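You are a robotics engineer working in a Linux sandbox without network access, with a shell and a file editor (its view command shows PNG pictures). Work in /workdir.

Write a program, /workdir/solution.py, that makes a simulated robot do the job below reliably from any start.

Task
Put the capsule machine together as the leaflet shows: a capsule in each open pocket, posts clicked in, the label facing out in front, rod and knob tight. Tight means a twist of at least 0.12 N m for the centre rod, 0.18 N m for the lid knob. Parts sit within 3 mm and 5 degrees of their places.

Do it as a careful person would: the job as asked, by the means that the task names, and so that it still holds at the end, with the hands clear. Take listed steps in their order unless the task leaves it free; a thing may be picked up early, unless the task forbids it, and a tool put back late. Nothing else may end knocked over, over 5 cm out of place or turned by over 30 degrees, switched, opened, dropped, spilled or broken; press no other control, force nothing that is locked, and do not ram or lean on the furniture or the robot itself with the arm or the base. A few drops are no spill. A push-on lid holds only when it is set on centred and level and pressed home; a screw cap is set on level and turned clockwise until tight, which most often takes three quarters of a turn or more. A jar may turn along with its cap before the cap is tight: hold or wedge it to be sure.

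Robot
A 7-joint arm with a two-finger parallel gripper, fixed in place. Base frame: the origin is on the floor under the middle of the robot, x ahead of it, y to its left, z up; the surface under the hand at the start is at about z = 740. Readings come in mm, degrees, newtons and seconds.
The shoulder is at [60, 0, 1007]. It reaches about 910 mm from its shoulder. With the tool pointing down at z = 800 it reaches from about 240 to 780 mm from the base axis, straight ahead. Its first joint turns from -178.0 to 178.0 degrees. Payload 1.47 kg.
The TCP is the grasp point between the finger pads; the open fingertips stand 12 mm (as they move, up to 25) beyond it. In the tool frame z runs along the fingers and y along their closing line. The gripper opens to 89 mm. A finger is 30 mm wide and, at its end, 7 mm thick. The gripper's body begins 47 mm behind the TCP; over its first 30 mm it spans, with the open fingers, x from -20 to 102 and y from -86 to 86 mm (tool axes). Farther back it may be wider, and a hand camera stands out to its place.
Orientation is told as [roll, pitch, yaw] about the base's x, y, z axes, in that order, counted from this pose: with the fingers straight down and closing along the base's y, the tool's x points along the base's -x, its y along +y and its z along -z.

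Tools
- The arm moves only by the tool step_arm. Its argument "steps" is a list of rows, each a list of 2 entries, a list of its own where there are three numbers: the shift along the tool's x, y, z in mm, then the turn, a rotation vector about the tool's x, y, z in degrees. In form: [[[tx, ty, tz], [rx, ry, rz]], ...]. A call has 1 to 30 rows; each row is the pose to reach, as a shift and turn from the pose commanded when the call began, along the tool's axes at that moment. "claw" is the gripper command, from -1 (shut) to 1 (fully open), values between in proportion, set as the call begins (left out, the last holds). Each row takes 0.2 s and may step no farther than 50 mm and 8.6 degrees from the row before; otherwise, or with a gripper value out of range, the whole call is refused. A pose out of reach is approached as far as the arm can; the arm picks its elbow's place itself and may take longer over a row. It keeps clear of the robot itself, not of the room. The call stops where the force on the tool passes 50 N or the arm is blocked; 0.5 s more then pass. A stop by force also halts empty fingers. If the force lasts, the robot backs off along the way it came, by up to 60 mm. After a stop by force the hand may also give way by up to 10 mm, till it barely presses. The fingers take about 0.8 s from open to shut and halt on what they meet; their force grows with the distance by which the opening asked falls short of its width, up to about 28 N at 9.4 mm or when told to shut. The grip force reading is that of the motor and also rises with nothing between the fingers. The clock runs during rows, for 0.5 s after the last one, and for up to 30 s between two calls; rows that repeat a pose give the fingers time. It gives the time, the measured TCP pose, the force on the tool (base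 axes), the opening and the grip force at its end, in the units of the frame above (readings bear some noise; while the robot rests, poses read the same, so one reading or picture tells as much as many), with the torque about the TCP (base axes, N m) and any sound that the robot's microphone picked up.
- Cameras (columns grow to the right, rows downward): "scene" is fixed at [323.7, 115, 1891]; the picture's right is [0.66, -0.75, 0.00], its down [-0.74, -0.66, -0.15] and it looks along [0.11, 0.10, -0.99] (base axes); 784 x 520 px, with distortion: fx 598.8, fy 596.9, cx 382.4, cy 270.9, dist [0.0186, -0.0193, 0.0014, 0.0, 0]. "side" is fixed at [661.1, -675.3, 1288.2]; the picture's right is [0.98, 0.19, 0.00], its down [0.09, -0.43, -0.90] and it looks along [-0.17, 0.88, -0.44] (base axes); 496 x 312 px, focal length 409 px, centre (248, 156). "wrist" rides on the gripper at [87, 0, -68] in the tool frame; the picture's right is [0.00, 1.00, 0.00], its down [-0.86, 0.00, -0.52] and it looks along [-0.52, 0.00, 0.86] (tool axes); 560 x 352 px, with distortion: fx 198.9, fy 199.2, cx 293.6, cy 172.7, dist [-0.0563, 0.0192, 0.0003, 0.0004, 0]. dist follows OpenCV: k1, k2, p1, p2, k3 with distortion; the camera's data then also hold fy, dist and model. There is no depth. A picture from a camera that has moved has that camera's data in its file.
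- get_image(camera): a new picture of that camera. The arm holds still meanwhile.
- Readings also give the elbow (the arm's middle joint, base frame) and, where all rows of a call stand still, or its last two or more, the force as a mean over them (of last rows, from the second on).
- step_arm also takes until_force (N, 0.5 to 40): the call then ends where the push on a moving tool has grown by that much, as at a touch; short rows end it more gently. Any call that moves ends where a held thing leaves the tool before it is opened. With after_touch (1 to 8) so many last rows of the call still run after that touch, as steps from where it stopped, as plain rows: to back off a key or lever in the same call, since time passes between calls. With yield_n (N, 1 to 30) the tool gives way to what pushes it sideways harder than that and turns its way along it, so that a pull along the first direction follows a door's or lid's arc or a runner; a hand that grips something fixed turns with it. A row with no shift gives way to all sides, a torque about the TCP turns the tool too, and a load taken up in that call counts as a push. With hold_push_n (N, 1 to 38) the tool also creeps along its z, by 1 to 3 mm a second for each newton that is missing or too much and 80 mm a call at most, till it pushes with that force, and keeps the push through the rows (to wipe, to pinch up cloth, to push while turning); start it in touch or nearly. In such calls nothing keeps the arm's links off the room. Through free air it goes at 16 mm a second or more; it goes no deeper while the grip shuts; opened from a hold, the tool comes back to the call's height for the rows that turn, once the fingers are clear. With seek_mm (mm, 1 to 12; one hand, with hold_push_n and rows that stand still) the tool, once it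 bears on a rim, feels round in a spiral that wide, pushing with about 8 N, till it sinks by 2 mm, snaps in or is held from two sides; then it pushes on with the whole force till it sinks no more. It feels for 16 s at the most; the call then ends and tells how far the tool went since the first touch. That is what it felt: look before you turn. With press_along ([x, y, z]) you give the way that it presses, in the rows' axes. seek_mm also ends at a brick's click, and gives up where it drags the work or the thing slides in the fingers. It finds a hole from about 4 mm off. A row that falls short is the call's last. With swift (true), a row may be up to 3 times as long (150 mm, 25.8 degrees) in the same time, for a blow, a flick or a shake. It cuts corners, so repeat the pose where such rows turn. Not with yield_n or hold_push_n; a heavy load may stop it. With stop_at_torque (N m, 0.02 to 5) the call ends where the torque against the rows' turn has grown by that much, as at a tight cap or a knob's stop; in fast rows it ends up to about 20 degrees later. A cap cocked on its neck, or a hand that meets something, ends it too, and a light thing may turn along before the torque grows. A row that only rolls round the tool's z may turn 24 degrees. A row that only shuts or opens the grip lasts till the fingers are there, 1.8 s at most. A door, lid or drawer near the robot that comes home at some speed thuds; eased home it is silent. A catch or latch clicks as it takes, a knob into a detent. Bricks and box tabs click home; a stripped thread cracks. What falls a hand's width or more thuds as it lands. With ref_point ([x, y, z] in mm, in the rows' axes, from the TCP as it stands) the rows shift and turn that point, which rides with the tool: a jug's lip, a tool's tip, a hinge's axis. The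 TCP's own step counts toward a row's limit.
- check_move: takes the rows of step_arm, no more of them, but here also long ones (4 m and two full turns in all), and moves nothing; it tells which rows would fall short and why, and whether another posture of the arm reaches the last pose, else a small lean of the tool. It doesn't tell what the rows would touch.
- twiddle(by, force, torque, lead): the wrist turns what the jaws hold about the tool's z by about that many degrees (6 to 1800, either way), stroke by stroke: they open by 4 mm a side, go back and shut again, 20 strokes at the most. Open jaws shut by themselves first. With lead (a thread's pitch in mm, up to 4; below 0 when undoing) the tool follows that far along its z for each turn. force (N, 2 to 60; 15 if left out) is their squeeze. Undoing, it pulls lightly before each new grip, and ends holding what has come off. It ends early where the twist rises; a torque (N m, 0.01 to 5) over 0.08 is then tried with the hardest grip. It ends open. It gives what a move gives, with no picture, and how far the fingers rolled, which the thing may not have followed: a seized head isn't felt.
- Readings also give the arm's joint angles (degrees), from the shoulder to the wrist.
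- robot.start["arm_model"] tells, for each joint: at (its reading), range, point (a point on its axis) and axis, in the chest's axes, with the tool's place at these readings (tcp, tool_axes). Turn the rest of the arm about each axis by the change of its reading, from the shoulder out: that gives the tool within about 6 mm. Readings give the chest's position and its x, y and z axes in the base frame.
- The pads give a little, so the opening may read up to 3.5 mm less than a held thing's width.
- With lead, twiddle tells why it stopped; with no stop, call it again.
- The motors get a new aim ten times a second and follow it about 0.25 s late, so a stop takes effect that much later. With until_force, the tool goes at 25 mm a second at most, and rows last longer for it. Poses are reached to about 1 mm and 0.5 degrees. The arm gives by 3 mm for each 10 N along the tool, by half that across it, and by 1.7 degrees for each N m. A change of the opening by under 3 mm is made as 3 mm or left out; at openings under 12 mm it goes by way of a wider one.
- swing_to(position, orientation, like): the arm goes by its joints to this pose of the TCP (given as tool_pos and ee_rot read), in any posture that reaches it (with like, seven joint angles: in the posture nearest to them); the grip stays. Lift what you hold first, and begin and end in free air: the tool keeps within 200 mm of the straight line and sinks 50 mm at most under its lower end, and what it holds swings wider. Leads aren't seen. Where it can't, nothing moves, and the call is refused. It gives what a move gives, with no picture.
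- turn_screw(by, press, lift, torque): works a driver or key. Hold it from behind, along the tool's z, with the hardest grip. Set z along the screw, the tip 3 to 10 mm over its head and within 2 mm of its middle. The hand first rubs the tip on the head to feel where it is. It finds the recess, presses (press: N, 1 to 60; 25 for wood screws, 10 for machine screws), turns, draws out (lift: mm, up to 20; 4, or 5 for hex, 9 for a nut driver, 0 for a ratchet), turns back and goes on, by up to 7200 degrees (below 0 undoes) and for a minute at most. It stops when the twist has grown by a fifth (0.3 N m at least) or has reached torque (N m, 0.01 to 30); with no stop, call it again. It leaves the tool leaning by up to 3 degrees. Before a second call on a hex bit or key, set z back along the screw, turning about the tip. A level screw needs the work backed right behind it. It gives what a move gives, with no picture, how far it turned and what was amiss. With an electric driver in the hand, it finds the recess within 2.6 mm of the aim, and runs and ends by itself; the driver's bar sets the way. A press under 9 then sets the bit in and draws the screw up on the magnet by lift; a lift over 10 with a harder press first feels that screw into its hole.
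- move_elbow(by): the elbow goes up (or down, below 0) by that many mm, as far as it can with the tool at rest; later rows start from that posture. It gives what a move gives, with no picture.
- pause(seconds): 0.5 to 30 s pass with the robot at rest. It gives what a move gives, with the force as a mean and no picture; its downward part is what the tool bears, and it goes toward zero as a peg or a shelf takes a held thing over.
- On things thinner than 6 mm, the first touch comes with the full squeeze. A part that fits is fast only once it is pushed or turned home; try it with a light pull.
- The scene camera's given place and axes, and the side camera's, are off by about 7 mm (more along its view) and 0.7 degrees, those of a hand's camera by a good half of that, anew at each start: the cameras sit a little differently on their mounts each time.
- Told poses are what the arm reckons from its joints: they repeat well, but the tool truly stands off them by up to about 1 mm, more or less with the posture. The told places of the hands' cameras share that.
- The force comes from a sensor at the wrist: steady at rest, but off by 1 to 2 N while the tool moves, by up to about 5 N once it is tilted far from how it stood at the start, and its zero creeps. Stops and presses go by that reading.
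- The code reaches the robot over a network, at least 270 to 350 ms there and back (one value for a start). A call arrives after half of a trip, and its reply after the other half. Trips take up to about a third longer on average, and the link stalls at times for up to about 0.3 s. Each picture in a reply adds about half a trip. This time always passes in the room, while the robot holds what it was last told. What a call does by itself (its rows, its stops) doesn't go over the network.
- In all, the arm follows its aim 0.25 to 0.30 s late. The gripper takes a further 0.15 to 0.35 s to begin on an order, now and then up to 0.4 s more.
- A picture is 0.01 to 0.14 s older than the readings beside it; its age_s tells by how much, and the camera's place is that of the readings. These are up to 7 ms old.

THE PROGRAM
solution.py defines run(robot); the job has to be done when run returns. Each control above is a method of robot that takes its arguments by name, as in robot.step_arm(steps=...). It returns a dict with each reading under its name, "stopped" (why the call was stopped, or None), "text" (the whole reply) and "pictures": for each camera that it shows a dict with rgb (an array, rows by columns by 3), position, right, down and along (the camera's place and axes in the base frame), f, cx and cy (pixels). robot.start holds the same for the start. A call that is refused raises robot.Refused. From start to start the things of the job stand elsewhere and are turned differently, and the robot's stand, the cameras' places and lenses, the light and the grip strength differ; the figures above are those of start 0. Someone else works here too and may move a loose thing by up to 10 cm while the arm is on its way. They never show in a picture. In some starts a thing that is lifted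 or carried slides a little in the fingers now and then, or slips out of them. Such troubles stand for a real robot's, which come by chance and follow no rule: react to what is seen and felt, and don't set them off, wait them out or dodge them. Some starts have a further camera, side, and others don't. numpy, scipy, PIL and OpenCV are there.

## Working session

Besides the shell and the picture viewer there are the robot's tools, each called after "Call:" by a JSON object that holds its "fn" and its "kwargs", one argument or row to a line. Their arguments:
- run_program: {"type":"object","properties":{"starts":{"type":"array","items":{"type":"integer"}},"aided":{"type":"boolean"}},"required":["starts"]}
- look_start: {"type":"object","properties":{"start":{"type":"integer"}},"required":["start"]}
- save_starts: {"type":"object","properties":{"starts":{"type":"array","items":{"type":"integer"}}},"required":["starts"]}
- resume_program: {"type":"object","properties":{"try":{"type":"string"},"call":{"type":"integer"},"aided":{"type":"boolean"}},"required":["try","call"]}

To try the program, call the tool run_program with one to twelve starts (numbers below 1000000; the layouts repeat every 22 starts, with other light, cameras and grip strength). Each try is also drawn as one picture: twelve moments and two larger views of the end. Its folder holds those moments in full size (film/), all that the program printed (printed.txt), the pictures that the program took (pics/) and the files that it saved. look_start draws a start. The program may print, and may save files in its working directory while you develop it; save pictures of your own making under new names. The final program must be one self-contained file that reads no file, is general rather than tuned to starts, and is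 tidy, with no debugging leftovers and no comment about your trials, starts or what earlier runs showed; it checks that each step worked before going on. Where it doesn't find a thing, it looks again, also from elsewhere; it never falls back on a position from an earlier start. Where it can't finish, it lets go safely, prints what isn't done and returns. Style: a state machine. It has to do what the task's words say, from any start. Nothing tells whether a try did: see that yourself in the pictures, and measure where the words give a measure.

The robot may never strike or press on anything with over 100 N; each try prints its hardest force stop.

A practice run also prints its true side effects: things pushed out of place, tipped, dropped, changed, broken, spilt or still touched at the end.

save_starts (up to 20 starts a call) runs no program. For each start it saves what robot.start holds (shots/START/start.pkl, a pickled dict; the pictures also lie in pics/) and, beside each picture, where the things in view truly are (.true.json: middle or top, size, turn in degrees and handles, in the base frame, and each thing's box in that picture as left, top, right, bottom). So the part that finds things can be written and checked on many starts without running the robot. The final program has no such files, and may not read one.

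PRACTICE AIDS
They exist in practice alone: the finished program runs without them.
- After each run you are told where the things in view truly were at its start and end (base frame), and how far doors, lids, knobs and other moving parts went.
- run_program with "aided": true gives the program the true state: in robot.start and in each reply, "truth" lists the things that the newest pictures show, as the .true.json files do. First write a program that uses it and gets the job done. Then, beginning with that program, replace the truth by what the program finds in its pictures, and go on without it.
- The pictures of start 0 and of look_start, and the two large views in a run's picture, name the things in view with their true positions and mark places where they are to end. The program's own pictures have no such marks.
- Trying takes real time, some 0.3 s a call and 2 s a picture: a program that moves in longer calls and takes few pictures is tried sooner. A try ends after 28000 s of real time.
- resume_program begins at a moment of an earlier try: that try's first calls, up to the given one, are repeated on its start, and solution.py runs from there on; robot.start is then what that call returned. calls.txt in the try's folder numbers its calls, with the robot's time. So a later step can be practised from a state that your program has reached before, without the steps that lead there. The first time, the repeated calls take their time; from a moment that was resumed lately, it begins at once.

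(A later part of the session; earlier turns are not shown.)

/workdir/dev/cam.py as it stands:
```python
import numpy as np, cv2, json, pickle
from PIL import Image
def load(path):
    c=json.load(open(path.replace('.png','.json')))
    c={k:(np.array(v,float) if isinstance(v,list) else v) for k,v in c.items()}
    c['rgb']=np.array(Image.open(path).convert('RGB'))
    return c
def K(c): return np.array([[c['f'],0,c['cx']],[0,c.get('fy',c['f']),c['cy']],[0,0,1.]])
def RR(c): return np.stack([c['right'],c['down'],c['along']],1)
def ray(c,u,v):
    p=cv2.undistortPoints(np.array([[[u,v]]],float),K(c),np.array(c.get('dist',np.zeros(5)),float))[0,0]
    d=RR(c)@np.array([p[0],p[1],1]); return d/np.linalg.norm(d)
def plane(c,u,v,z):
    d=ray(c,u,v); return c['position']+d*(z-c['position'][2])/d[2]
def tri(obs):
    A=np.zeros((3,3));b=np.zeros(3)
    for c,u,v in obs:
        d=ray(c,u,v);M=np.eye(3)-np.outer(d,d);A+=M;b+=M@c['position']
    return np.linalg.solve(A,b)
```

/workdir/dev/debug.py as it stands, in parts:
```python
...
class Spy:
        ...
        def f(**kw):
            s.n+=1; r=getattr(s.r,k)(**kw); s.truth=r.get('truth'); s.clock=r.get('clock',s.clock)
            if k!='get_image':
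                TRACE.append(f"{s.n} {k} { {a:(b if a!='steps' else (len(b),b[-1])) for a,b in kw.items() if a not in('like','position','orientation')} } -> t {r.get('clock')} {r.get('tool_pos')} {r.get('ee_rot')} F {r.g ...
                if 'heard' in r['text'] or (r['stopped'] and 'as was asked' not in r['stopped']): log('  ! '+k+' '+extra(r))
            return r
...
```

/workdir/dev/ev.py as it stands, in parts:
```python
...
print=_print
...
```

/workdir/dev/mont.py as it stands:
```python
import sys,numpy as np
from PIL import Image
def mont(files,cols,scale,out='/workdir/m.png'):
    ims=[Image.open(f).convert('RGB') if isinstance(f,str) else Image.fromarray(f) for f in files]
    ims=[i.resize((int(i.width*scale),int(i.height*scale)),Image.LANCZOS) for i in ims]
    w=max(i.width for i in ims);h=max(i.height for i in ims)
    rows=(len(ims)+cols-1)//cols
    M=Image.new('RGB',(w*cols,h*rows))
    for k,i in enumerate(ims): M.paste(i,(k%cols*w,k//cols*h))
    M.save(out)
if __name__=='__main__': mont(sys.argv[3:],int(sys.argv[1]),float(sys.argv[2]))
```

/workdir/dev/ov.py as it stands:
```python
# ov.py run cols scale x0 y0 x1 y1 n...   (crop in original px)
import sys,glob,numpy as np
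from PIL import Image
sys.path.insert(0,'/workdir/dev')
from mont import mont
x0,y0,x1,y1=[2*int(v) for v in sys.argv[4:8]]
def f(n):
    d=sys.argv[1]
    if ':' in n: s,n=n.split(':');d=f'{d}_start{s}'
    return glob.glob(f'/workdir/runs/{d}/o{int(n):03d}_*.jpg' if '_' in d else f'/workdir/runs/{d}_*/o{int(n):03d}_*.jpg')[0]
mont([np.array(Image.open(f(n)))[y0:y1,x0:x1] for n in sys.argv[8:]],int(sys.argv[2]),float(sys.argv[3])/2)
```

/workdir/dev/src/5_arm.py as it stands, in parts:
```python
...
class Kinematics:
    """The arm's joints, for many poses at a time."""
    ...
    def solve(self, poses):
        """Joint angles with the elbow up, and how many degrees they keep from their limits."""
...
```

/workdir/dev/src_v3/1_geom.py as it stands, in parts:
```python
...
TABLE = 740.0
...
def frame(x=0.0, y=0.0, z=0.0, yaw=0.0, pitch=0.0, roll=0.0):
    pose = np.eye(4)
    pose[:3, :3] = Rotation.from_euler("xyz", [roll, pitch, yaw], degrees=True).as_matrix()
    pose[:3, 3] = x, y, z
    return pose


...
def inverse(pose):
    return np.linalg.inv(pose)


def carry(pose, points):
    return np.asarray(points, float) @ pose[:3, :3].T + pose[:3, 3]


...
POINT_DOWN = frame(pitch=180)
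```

```bash
cd /workdir && head -50 runs/026_start45/log.txt | cut -c1-220; ls runs/026_start45 | grep -i "pushed\|raised"
```

```text
336@931 === front pane
342@939 search 0.25 0.96 [280.2 409.4 742.5 / 90.1 -0.5 94.8]
351@965 confirm 0.97 [378.8 417.5 743.2 / 89.6 0.2 -85.4]
351@965 slide 53 hindrance 53 to [257.5 474.0 743.2 / 89.6 0.2 51.0]
357@986 slid [1.  0.4] F [0.0, 1.4, 5.4] M [-0.17, 0.17, -0.07]
358@992 slid [2.1 0.5] F [1.9, -1.8, 6.1] M [0.0, 0.11, -0.02]
360@995 SETBACK
front pane: it was slid to where it can be gripped
374@1019 search 0.98 [256.8 474.3 744.1 / 90.5 0.0 50.2]
374@1019 confirm 0.99 [256.8 474.2 744.0 / 90.4 -0.0 50.3]
374@1019 plan grip [-0.0 0.0 99.5 / 0.0 -0.0 0.0] pinch [ 0. 13.] 
381@1039 pushed [  0.3 -89.3  27.3] F [2.1, -0.8, 0.7]
383@1046 raised ((0.25694717142322043), (0.3202372744802262)) F [0.9, 0.8, 0.8]
384@1048 SETBACK
front pane: the fingers shut to 0.0 mm instead of 3 mm
401@1080 search 0.18 0.95 [249.7 481.3 744.0 / 90.1 0.1 50.4]
401@1080 confirm 0.96 [249.7 481.2 744.5 / 90.5 0.1 50.4]
401@1080 plan grip [-0.0 0.0 99.5 / 0.0 -0.0 0.0] pinch [ 0. 13.] 
402@1094 SETBACK
front pane: there is no free way for the arm
418@1122 search 0.29 0.97 [249.9 481.2 744.5 / -90.6 -0.2 -129.7]
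418@1122 confirm 0.97 [249.8 481.1 744.5 / 90.6 0.2 50.3]
418@1122 plan grip [-0.0 0.0 99.5 / 0.0 -0.0 0.0] pinch [ 0. 13.] 
419@1136 SETBACK
front pane: there is no free way for the arm
435@1165 search 0.13 0.97 [326.1 417.9 743.3 / -89.4 -0.1 50.4]
435@1165 confirm 0.97 [249.8 481.0 744.3 / 90.6 0.0 50.4]
435@1165 plan grip [-0.0 0.0 99.5 / 0.0 -0.0 0.0] pinch [ 0. 13.] 
436@1178 SETBACK
front pane: there is no free way for the arm
452@1207 search 0.21 0.97 [249.6 481.0 744.6 / -90.7 -0.1 -129.6]
452@1207 confirm 0.98 [249.6 481.0 744.3 / 90.6 -0.0 50.4]
452@1207 plan grip [-0.0 0.0 99.5 / 0.0 -0.0 0.0] pinch [ 0. 13.] 
459@1236 pushed [ -0.2 -89.3  27.4] F [2.8, -0.4, 0.4]
461@1243 raised ((0.15282171339012282), (0.25877855996934385)) F [1.0, 0.7, 0.5]
462@1245 SETBACK
front pane: the fingers shut to 0.0 mm instead of 3 mm
479@1274 search 0.32 0.98 [248.1 483.2 744.5 / 90.8 0.4 50.1]
479@1274 confirm 0.97 [248.0 483.3 744.4 / 90.6 0.2 50.1]
479@1274 plan grip [-0.0 0.0 99.5 / 0.0 -0.0 0.0] pinch [ 0. 13.] 
480@1288 SETBACK
front pane: there is no free way for the arm
496@1316 search 0.12 0.94 [248.2 483.2 744.5 / 90.9 0.2 50.0]
496@1316 confirm 0.95 [248.2 483.2 744.4 / 90.8 0.3 50.1]
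496@1316 plan grip [-0.0 0.0 99.5 / 0.0 -0.0 0.0] pinch [ 0. 13.] 
497@1330 SETBACK
front pane: there is no free way for the arm
513@1360 search 0.17 0.96 [248.0 483.2 744.9 / -91.0 -0.1 -129.9]
513@1360 confirm 0.94 [248.1 483.1 744.6 / 90.9 -0.1 50.0]
513@1360 plan grip [-0.0 0.0 99.5 / 0.0 -0.0 0.0] pinch [ 0. 13.] 
o381_pushed.jpg
o383_raised.jpg
o459_pushed.jpg
o461_raised.jpg
```

```bash
cd /workdir && grep -E "^(37[5-9]|38[0-4]|45[5-9]|46[0-2]) " runs/026_start45/trace.txt | cut -c1-260; python3 dev/ov.py 026 2 1.6 0 0 560 352 381 383
```

```text
375 step_arm {'steps': (1, [[0.0, 0.0, 0.0], [-0.0, 0.0, -0.0]]), 'claw': -0.4144144144144144} -> t 1024.6 [279.9, 455.8, 919.9] [0.1, 14.9, 142.2] F [0.8, 0.5, 0.7] M [-0.06, 0.16, -0.03] w 26.4 q [69.9, 12.8, 0.2, 108.9, -15.8, 63.9, 115.6] mean force: [0.9,
376 swing_to {} -> t 1026.9 [290.6, 330.3, 903.5] [8.2, 0.0, 51.0] F [0.8, 0.1, 0.2] M [-0.03, 0.13, 0.03] w 26.4 q [50.4, -8.0, 0.9, 137.0, 10.7, 51.4, 173.6] 
377 step_arm {'steps': (7, [[-89.768, -11.006, 124.682], [-0.0, 0.0, 0.0]])} -> t 1029.2 [341.9, 405.1, 777.8] [8.1, 0.1, 51.2] F [1.2, 0.6, 0.9] M [-0.09, 0.16, 0.03] w 26.4 q [50.6, 21.8, 2.3, 123.1, 12.6, 35.6, 171.2] 
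378 step_arm {'steps': (25, [[0.0, -2.088, 14.854], [-0.0, 0.0, 0.0]]), 'until_force': 1.5} -> t 1034.1 [342.1, 404.5, 767.3] [8.1, 0.0, 51.2] F [1.1, 0.4, 0.6] M [-0.07, 0.16, 0.02] w 26.4 q [50.5, 23.1, 2.4, 123.3, 12.9, 34.1, 170.8] stopped in row 20: TOUCH
379 step_arm {'steps': (1, [[0.129, 0.011, -0.2], [0.1, -0.03, 0.21]])} -> t 1035.2 [342.1, 404.4, 767.3] [8.1, 0.0, 50.7] F [1.0, 0.6, 0.5] M [-0.1, 0.15, 0.03] w 26.4 q [50.6, 23.1, 2.3, 123.4, 13.0, 33.9, 171.2] 
380 step_arm {'steps': (14, [[-0.0, 27.247, 3.829], [0.0, 0.0, -0.0]]), 'until_force': 8} -> t 1038.9 [321.8, 421.2, 767.3] [8.0, 0.0, 50.7] F [2.1, -0.8, 0.7] M [-0.11, 0.09, 0.04] w 26.4 q [53.2, 23.3, 2.8, 123.2, 12.6, 33.5, 174.5] 
382 step_arm {'steps': (28, [[0.0, 38.192, -49.21], [-27.0, -0.0, 0.0]]), 'until_force': 15} -> t 1045.9 [296.4, 441.3, 821.4] [34.9, 0.1, 50.7] F [0.9, 0.8, 0.8] M [-0.13, 0.08, 0.1] w 26.4 q [35.5, 20.9, 15.1, 120.6, 41.4, 48.2, 148.3] 
384 step_arm {'steps': (1, [[0.0, 0.0, 0.0], [0.0, -0.0, 0.0]]), 'claw': -1.0} -> t 1048.1 [296.6, 441.3, 821.4] [34.9, 0.1, 50.6] F [0.9, 0.7, 0.7] M [-0.11, 0.07, 0.09] w 0.0 q [35.5, 20.9, 15.1, 120.6, 41.4, 48.2, 148.3] mean force: [1.01, 0.7, 0.71]
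455 step_arm {'steps': (6, [[-109.537, -3.935, 100.43], [0.0, -0.0, -0.0]])} -> t 1225.7 [338.7, 407.5, 778.4] [8.1, 0.2, 50.4] F [0.7, 0.4, 0.5] M [-0.07, 0.1, 0.03] w 26.4 q [50.9, 21.7, 2.5, 123.3, 12.5, 35.5, 172.7] 
456 step_arm {'steps': (25, [[-0.0, -2.088, 14.854], [0.0, -0.0, 0.0]]), 'until_force': 1.5} -> t 1230.8 [338.9, 407.8, 767.2] [8.1, 0.1, 50.3] F [0.9, 0.5, 0.9] M [-0.1, 0.15, 0.03] w 26.4 q [50.8, 23.2, 2.6, 123.2, 12.7, 34.0, 172.3] stopped in row 21: TOUCH
457 step_arm {'steps': (1, [[0.567, 0.011, -0.199], [0.1, -0.089, -0.083]])} -> t 1232.0 [337.9, 407.3, 767.2] [8.1, 0.1, 50.3] F [1.2, 0.6, 0.7] M [-0.09, 0.18, 0.03] w 26.4 q [50.9, 23.1, 2.6, 123.4, 12.8, 33.9, 172.3] 
458 step_arm {'steps': (14, [[0.0, 27.247, 3.829], [0.0, -0.0, -0.0]]), 'until_force': 8} -> t 1235.7 [318.2, 424.0, 767.4] [8.0, 0.1, 50.3] F [2.8, -0.4, 0.4] M [-0.14, 0.09, 0.02] w 26.7 q [56.9, 23.3, -0.3, 123.0, 14.7, 33.8, 174.0] 
460 step_arm {'steps': (28, [[-0.0, 38.206, -49.309], [-27.0, 0.0, -0.0]]), 'until_force': 15} -> t 1242.7 [293.5, 444.8, 821.6] [34.8, 0.1, 50.5] F [1.0, 0.7, 0.5] M [-0.11, 0.11, 0.1] w 26.4 q [39.4, 20.6, 11.5, 120.5, 43.0, 48.5, 147.9] 
462 step_arm {'steps': (1, [[0.0, 0.0, 0.0], [-0.0, -0.0, 0.0]]), 'claw': -1.0} -> t 1244.7 [293.7, 444.5, 821.5] [34.8, 0.1, 50.5] F [1.0, 0.7, 0.7] M [-0.12, 0.08, 0.1] w 0.0 q [39.4, 20.6, 11.5, 120.5, 43.1, 48.5, 147.9] mean force: [0.92, 0.67, 0.65]
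```

View /workdir/m.png

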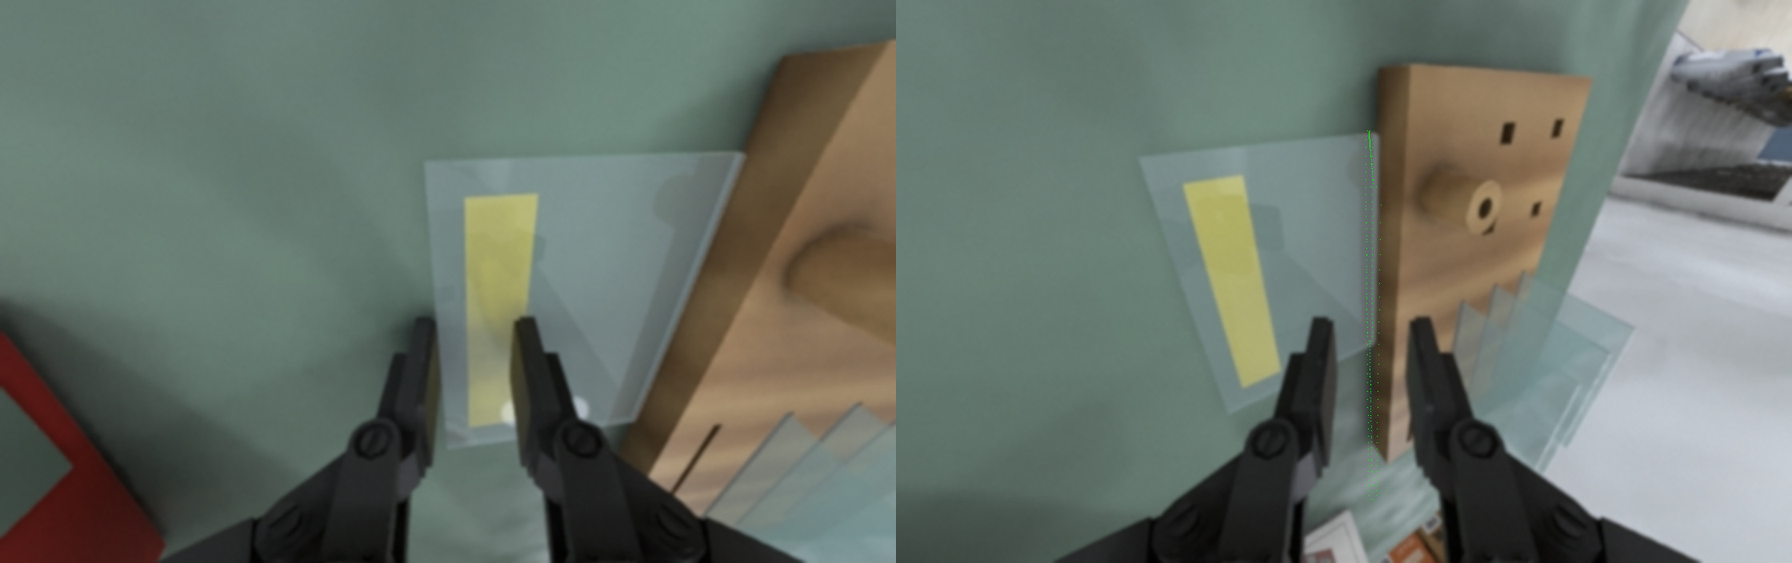

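```bash
cd /workdir && cat dev/t3.py; grep -n "def table_outline" -A32 dev/src/4_find.py; grep -n "def table_grid" -A8 dev/src/*.py; grep -n "def inside" -A4 dev/src/*.py; grep -n "def flips" -A14 dev/src/*.py; cat dev/ev.py | head -40
```

```text
# offline planner feasibility on all layouts
import glob,sys,json,time,pickle
exec('\n'.join(open(f).read() for f in sorted(glob.glob('src/[1-6]*.py'))))
from truth import things as TT
def log(s): global LAST; LAST=s
show=lambda p:""
NM={'machine body':BODY,'machine lid':LID,'capsule wheel':WHEEL,'deck plate':DECK,'brush plate':BRUSH,'coin drawer':DRAWER,'toy capsule':CAPSULE,'coin mechanism':MECHANISM}
OFF={BODY:(0,-2.5,50),MECHANISM:(0,-6.3,29)}
for s in map(int,sys.argv[1:]):
    t0=time.time();T=TT(s);K=Kinematics(pickle.load(open(f'../shots/{s}/start.pkl','rb')))
    W={}
    for t in T:
        if t['name'] in NM:
            sh=NM[t['name']];W.setdefault(sh,[]).append(frame(*t['centre'],t['yaw'],-t['tilt'])@inverse(frame(*OFF.get(sh,(0,0,sh.height/2)))))
        if t['name']=='front pane': rack=frame(*t['centre'][:2],740,t['yaw'])@frame(-62.5,60)
    body=W[BODY][0]
    parts=[('dr',DRAWER,W[DRAWER][0],frame(-32,-12,10)),('me',MECHANISM,W[MECHANISM][0],frame(-30,-72.6,42)),('de',DECK,W[DECK][0],frame(z=94)),('wh',WHEEL,W[WHEEL][0],frame(z=99)),('br',BRUSH,W[BRUSH][0],frame(38,0,99))]
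    parts+=[('c',CAPSULE,c,frame(*p,99)) for c,p in zip(W[CAPSULE],POCKETS[1:])]+[('rod',ROD,rack@frame(-87.4,-58,8),frame(z=69))]
    parts+=[('po',POST,rack@frame(*c,10),frame(*p,88)) for c,p in zip(oblong(27.5,27.5,-84.9,22.5),SOCKETS)]
    parts+=[('pa',PANE,rack@frame(62.5,y,8),frame(yaw=a)@frame(0,-71,100)) for y,a in zip((-57,-19,19,57),(0,90,180,270))]+[('lid',LID,W[LID][0],frame(z=194))]
    out=f'{s}'
    for i,(n,sh,pose,pl) in enumerate(parts):
        th=[(BODY,body),(RACK,rack)]+[(p[1],body@p[3]) for p in parts[:i]]+[(p[1],p[2]) for p in parts[i+1:]]
        sym=1 if n=='pa' and parts[i-1][0]=='po' else 2 if sh is LID else sh.symmetry
        r=choose_grip(K,sh,grips(sh),look_alikes(pose,sym),look_alikes(body@pl,sym),HANDLING[sh].catches[0]+16,th)
        w=LAST.split()
        if r is None: out+=f' {n}:NONE'
        elif n!="c" and (float(w[2])<14 or r[0].cost>5.5): out+=f' {n}:{w[2]}/t{tilt_of(r[0].tool@POINT_DOWN):.0f}/c{r[0].cost:.0f}/a{r[0].pinch[0,3]:.0f}/y{yaw_of(inverse(body)@r[2]):.0f}'
    print(out,f'({time.time()-t0:.0f}s)')
20:def table_outline(pictures):
21-    corners = []
22-    for picture in pictures:
23-        mask = cv2.morphologyEx(picture.colours["green"] & picture.clear, cv2.MORPH_OPEN, np.ones((7, 7)))
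24-        for contour in cv2.findContours(mask, cv2.RETR_EXTERNAL, cv2.CHAIN_APPROX_SIMPLE)[0]:
25-            if cv2.contourArea(contour) > 0.02 * mask.size:
26-                corners.extend(picture.on_level(contour, TABLE)[:, :2])
27-    return cv2.convexHull(np.array(corners, np.float32)) if corners else None
28-
29-
30-def inside(table, point):
31-    """How far a point lies within the table's edge."""
32-    return cv2.pointPolygonTest(table, (float(point[0]), float(point[1])), True)
33-
34-
35-def sightings(pictures, shape, table, others):
36-    """Poses and qualities of all that looks like a shape and is none of others, the best first."""
37-    height, smallest, largest = PATCHES[shape]
38-    seeds, found = [], []
39-    for picture in pictures:
40-        for seed in picture.blobs(next(iter(shape.paints)), TABLE + height, smallest, largest):
41-            ray = seed + np.arange(-12, 300, 4)[:, None] * unit(picture.pose[:3, 3] - seed)
42-            if inside(table, seed) > -15 and distance_to(ray, others).min() > 1:
43-                seeds.append((unit(seed - picture.pose[:3, 3])[2], seed))
44-    tried = []
45-    for _, seed in sorted(seeds, key=lambda entry: entry[0])[:12]:
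46-        views = by_view(pictures, seed)
47-        if not views or any(np.linalg.norm((seed - point)[:2]) < near for point, near in tried):
48-            continue
49-        poses, spread = resting_poses(shape, seed)
50-        span = 40 if shape is STAND else np.clip(0.25 * shape.radius, 8, 30)
51-        pose, quality = locate(views, shape, poses, span, spread, others, keep=8 if shape is BRUSH else 3)
52-        tried.append((seed, max(span / 2, 0.6 * shape.radius * (quality > 0.6))))
dev/src/4_find.py:120:def table_grid(table, pitch, margin):
dev/src/4_find.py-121-    low, high = table.min((0, 1)), table.max((0, 1))
dev/src/4_find.py-122-    points = itertools.product(np.arange(low[0], high[0], pitch), np.arange(low[1], high[1], pitch), [TABLE])
dev/src/4_find.py-123-    return np.array([point for point in points if inside(table, point) > margin])
dev/src/4_find.py-124-
dev/src/4_find.py-125-
dev/src/4_find.py-126-def grounded(points, things):
dev/src/4_find.py-127-    """Points moved up or down to the top of whatever stands there."""
dev/src/4_find.py-128-    levels = TABLE + np.arange(208, -1, -2.0)
dev/src/4_find.py:30:def inside(table, point):
dev/src/4_find.py-31-    """How far a point lies within the table's edge."""
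dev/src/4_find.py-32-    return cv2.pointPolygonTest(table, (float(point[0]), float(point[1])), True)
dev/src/4_find.py-33-
dev/src/4_find.py-34-
dev/src/4_find.py:227:def flips(shape, pose):
dev/src/4_find.py-228-    """A pose and those turned half round about the part's middle."""
dev/src/4_find.py-229-    middle = frame(*shape.middle)
dev/src/4_find.py-230-    return [pose @ middle @ frame(yaw=yaw, roll=roll) @ inverse(middle) for roll in (0, 180) for yaw in (0, 180)]
import glob,sys,json,time,pickle
exec('\n'.join(open(f).read() for f in sorted(glob.glob('/workdir/dev/src/*.py'))))
exec(open('/workdir/dev/debug.py').read())
print=_print
def log(s,*a): print(s)
from cam import load
from mont import mont
np.set_printoptions(precision=2,suppress=True,linewidth=200)
class Run:
    def __init__(s,name):
        s.d=glob.glob(f'/workdir/runs/{name}' if '_' in name else f'/workdir/runs/{name}_*')[0];s.ev=pickle.load(open(s.d+'/ev.pkl','rb'))
        s.files=sorted(glob.glob(s.d+'/pics/*wrist.png'));s.pos=np.array([json.load(open(f[:-3]+'json'))['position'] for f in s.files])
        s.cam=Camera(s.ev[0]['mount']);s.cam.correction=s.ev[-1]['corr']
    def e(s,n): return [e for e in s.ev if e['n']==n][-1]
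    def pic(s,n):
        e=s.e(n);i=np.linalg.norm(s.pos-e['told'][:3,3],axis=1).argmin();return Picture(load(s.files[i]),s.cam,e['opening'])
    def raw(s,i,o=88.8): return Picture(load(s.files[i]),s.cam,o)
    def things(s,n): return [(SHAPES[a],b) for a,b in s.e(n)['things']]
    def cp(s,i=0): return {p['name']:p for p in pickle.load(open(sorted(glob.glob(s.d+'/cp*.pkl'))[i],'rb'))['parts']}
def ortho(p,pose,x0,x1,y0,y1,k=6):
    X,Y=np.meshgrid(np.arange(x0,x1,1/k),np.arange(y1,y0,-1/k));px=p.project(carry(pose,np.dstack([X,Y,0*X]))).astype(np.float32)
    im=np.clip(cv2.remap(p.rgb,px[...,0],px[...,1],cv2.INTER_CUBIC)*125,0,255).astype(np.uint8)
    for x in range(-200,200,10):
        for y in range(-200,300,10):
            if x0<x<x1 and y0<y<y1: cv2.circle(im,(int((x-x0)*k),int((y1-y)*k)),2 if x%50==0 and y%50==0 else 1,(255,0,255),-1)
    return im
def job_at(r,n):
    """a Job without robot, in the state of event n"""
    e=r.e(n);cps=sorted(glob.glob(r.d+'/cp*.pkl'),key=lambda f:int(f.split('cp')[-1][:-4]))
    st=pickle.load(open([f for f in cps if int(f.split('cp')[-1][:-4])<n][-1],'rb'))
    j=Job.__new__(Job);j.scene=sc=Scene();j.arm=a=Arm.__new__(Arm);a.kinematics=Kinematics.__new__(Kinematics);vars(a.kinematics).update(st['kin']);a.camera=r.cam
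    sc.table=e['table'];j.random=np.random.default_rng(0);j.decoys=[];j.setbacks=j.mishaps=0;j.misfit=False
    for p in sc.everything:
        d=[d for d in (e.get('parts') or st['parts']) if d['name']==p.name][0];vars(p).update({k:v for k,v in d.items() if k not in('place','symmetry')})
    j.part=[p for p in sc.parts if p.name==e['part']][0]
    if 'parts' not in e:
        L=[p for p in sc.everything if p.pose is not None and p is not j.part]
        if len(L)==len(e['things']):
            for p,(a_,b) in zip(L,e['things']): p.pose=b
    return j
```

View /workdir/runs/026_start45/film.png

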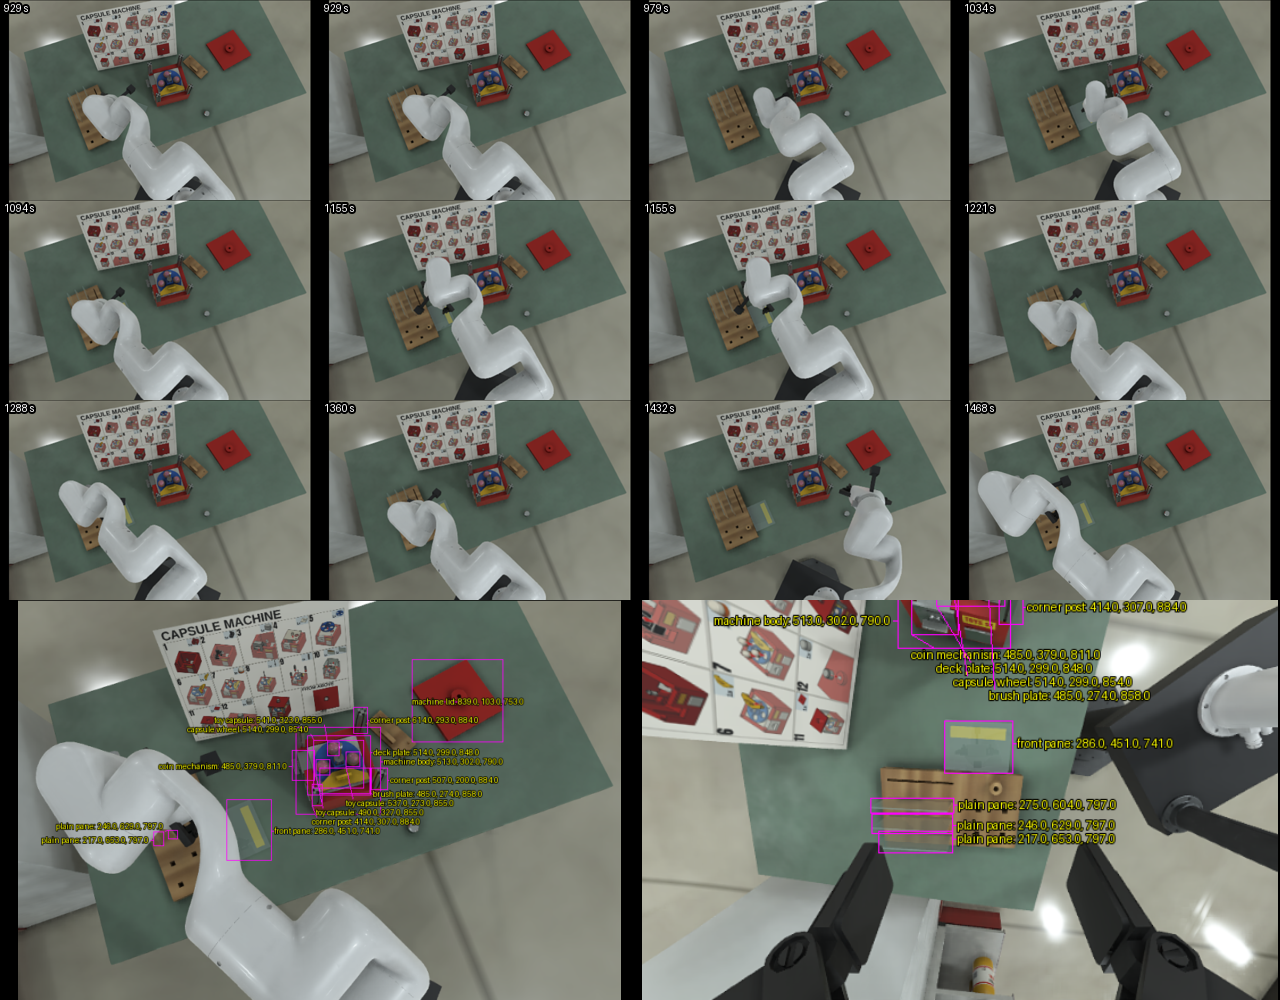

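```bash
cd /workdir/dev && cat > t11.py <<'EOF'
from ev import *
im=np.full((900,1200,3),255,np.uint8)
for i,d in enumerate(sorted(glob.glob('/workdir/runs/020_*'))):
    st=pickle.load(open(sorted(glob.glob(d+'/cp*.pkl'))[0],'rb'));K=Kinematics.__new__(Kinematics);vars(K).update(st['kin']);T=st['table']
    P={p['name']:p['pose'] for p in st['parts']};b=P['machine body']
    R=cv2.boxPoints(cv2.minAreaRect(T));k=np.argmin([np.linalg.norm((R[j]+R[(j+1)%4])/2-K.shoulder[:2]) for j in range(4)])
    a,c=R[k],R[(k+1)%4];yaw=np.degrees(np.arctan2(*(c-a)[::-1]));E=frame(*(a+c)/2,TABLE,yaw)
    if carry(inverse(E),b[:3,3])[1]<0:E=E@frame(yaw=180)
    sh=carry(inverse(E),K.shoulder);print(d[-7:],np.round(cv2.minAreaRect(T)[1]),'shoulder',sh[:2].round(),'body',carry(inverse(E),b[:3,3])[:2].round(),'rack',carry(inverse(E),P['rack'][:3,3])[:2].round())
    o=np.array([150+300*(i%4),230+300*(i//4)]);f=lambda p:(carry(inverse(E),np.c_[p,np.zeros(len(p))])[:,:2]*[.22,-.22]+o).astype(np.int32)
    cv2.polylines(im,[f(T[:,0])],True,(0,128,0));cv2.polylines(im,[f(R)],True,(0,0,255));cv2.circle(im,tuple(map(int,f([K.shoulder[:2]])[0])),4,(0,0,0))
    if i%3==0:
      for lean in (25,35,45):
        s=''
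        for x in range(-450,451,75):
            ps=[E@frame(x,-15,0,roll=lean)@frame(yaw=y)@POINT_DOWN@frame(z=-25) for y in (0,180)]
            s+=f'{K.solve(ps)[1].max():6.0f}'
        print('  ',lean,s)
cv2.imwrite('../m.png',im)
EOF
python3 t11.py
```

```text
start36 [1302.  700.] shoulder [-199. -159.] body [ 34. 232.] rack [-382.  177.]
   25     13    -2  -999   -62  -999   -18     3    14    17    21    26    33    41
   35     14    -0  -999  -999  -999   -14     4    18    26    29    33    38    40
   45     16     3   -14  -999  -999    -8     7    20    34    38    41    46    38
start39 [1312.  710.] shoulder [-132. -196.] body [ 28. 240.] rack [-363.  273.]
start41 [ 671. 1294.] shoulder [-104. -323.] body [ 20. 266.] rack [-346.  264.]
start42 [ 700. 1296.] shoulder [-192. -202.] body [  1. 291.] rack [-373.  238.]
   25     10     5    -5   -28   -25    -5     6    11    15    19    24    30    39
   35     17     4    -8   -11   -11    -7     6    18    23    26    30    35    42
   45     18     5    -9  -999  -999    -7     6    19    33    36    39    43    41
start43 [1304.  704.] shoulder [-148. -159.] body [ 27. 328.] rack [-347.  271.]
start44 [ 681. 1277.] shoulder [ -98. -274.] body [ 13. 221.] rack [-357.  260.]
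start45 [ 706. 1304.] shoulder [-115. -266.] body [  3. 265.] rack [-392.  254.]
   25     11     7     2    -4   -43  -999    -3     2     7    11    16    22    28
   35     19    16    12     5   -83     3     6    13    17    20    23    27    32
   45     30    22    10     1    -5    -5     1    11    23    30    32    35    39
start46 [ 695. 1287.] shoulder [-202. -269.] body [ 13. 245.] rack [-374.  190.]
start47 [ 704. 1300.] shoulder [-103. -267.] body [  5. 241.] rack [-367.  238.]
start48 [1301.  703.] shoulder [ -98. -205.] body [ -2. 132.] rack [-375.  226.]
   25     15    11     7    -3   -22   -30    -5     4    10    13    17    22    28
   35     24    20     8    -4   -11   -37    -9     3    16    23    25    29    34
   45     34    21     8    -5  -999   -27   -11     3    16    29    35    38    41
start55 [ 641. 1299.] shoulder [-107. -326.] body [ 15. 247.] rack [-367.  186.]
start57 [1311.  709.] shoulder [-143. -148.] body [  6. 293.] rack [-364.  282.]
```

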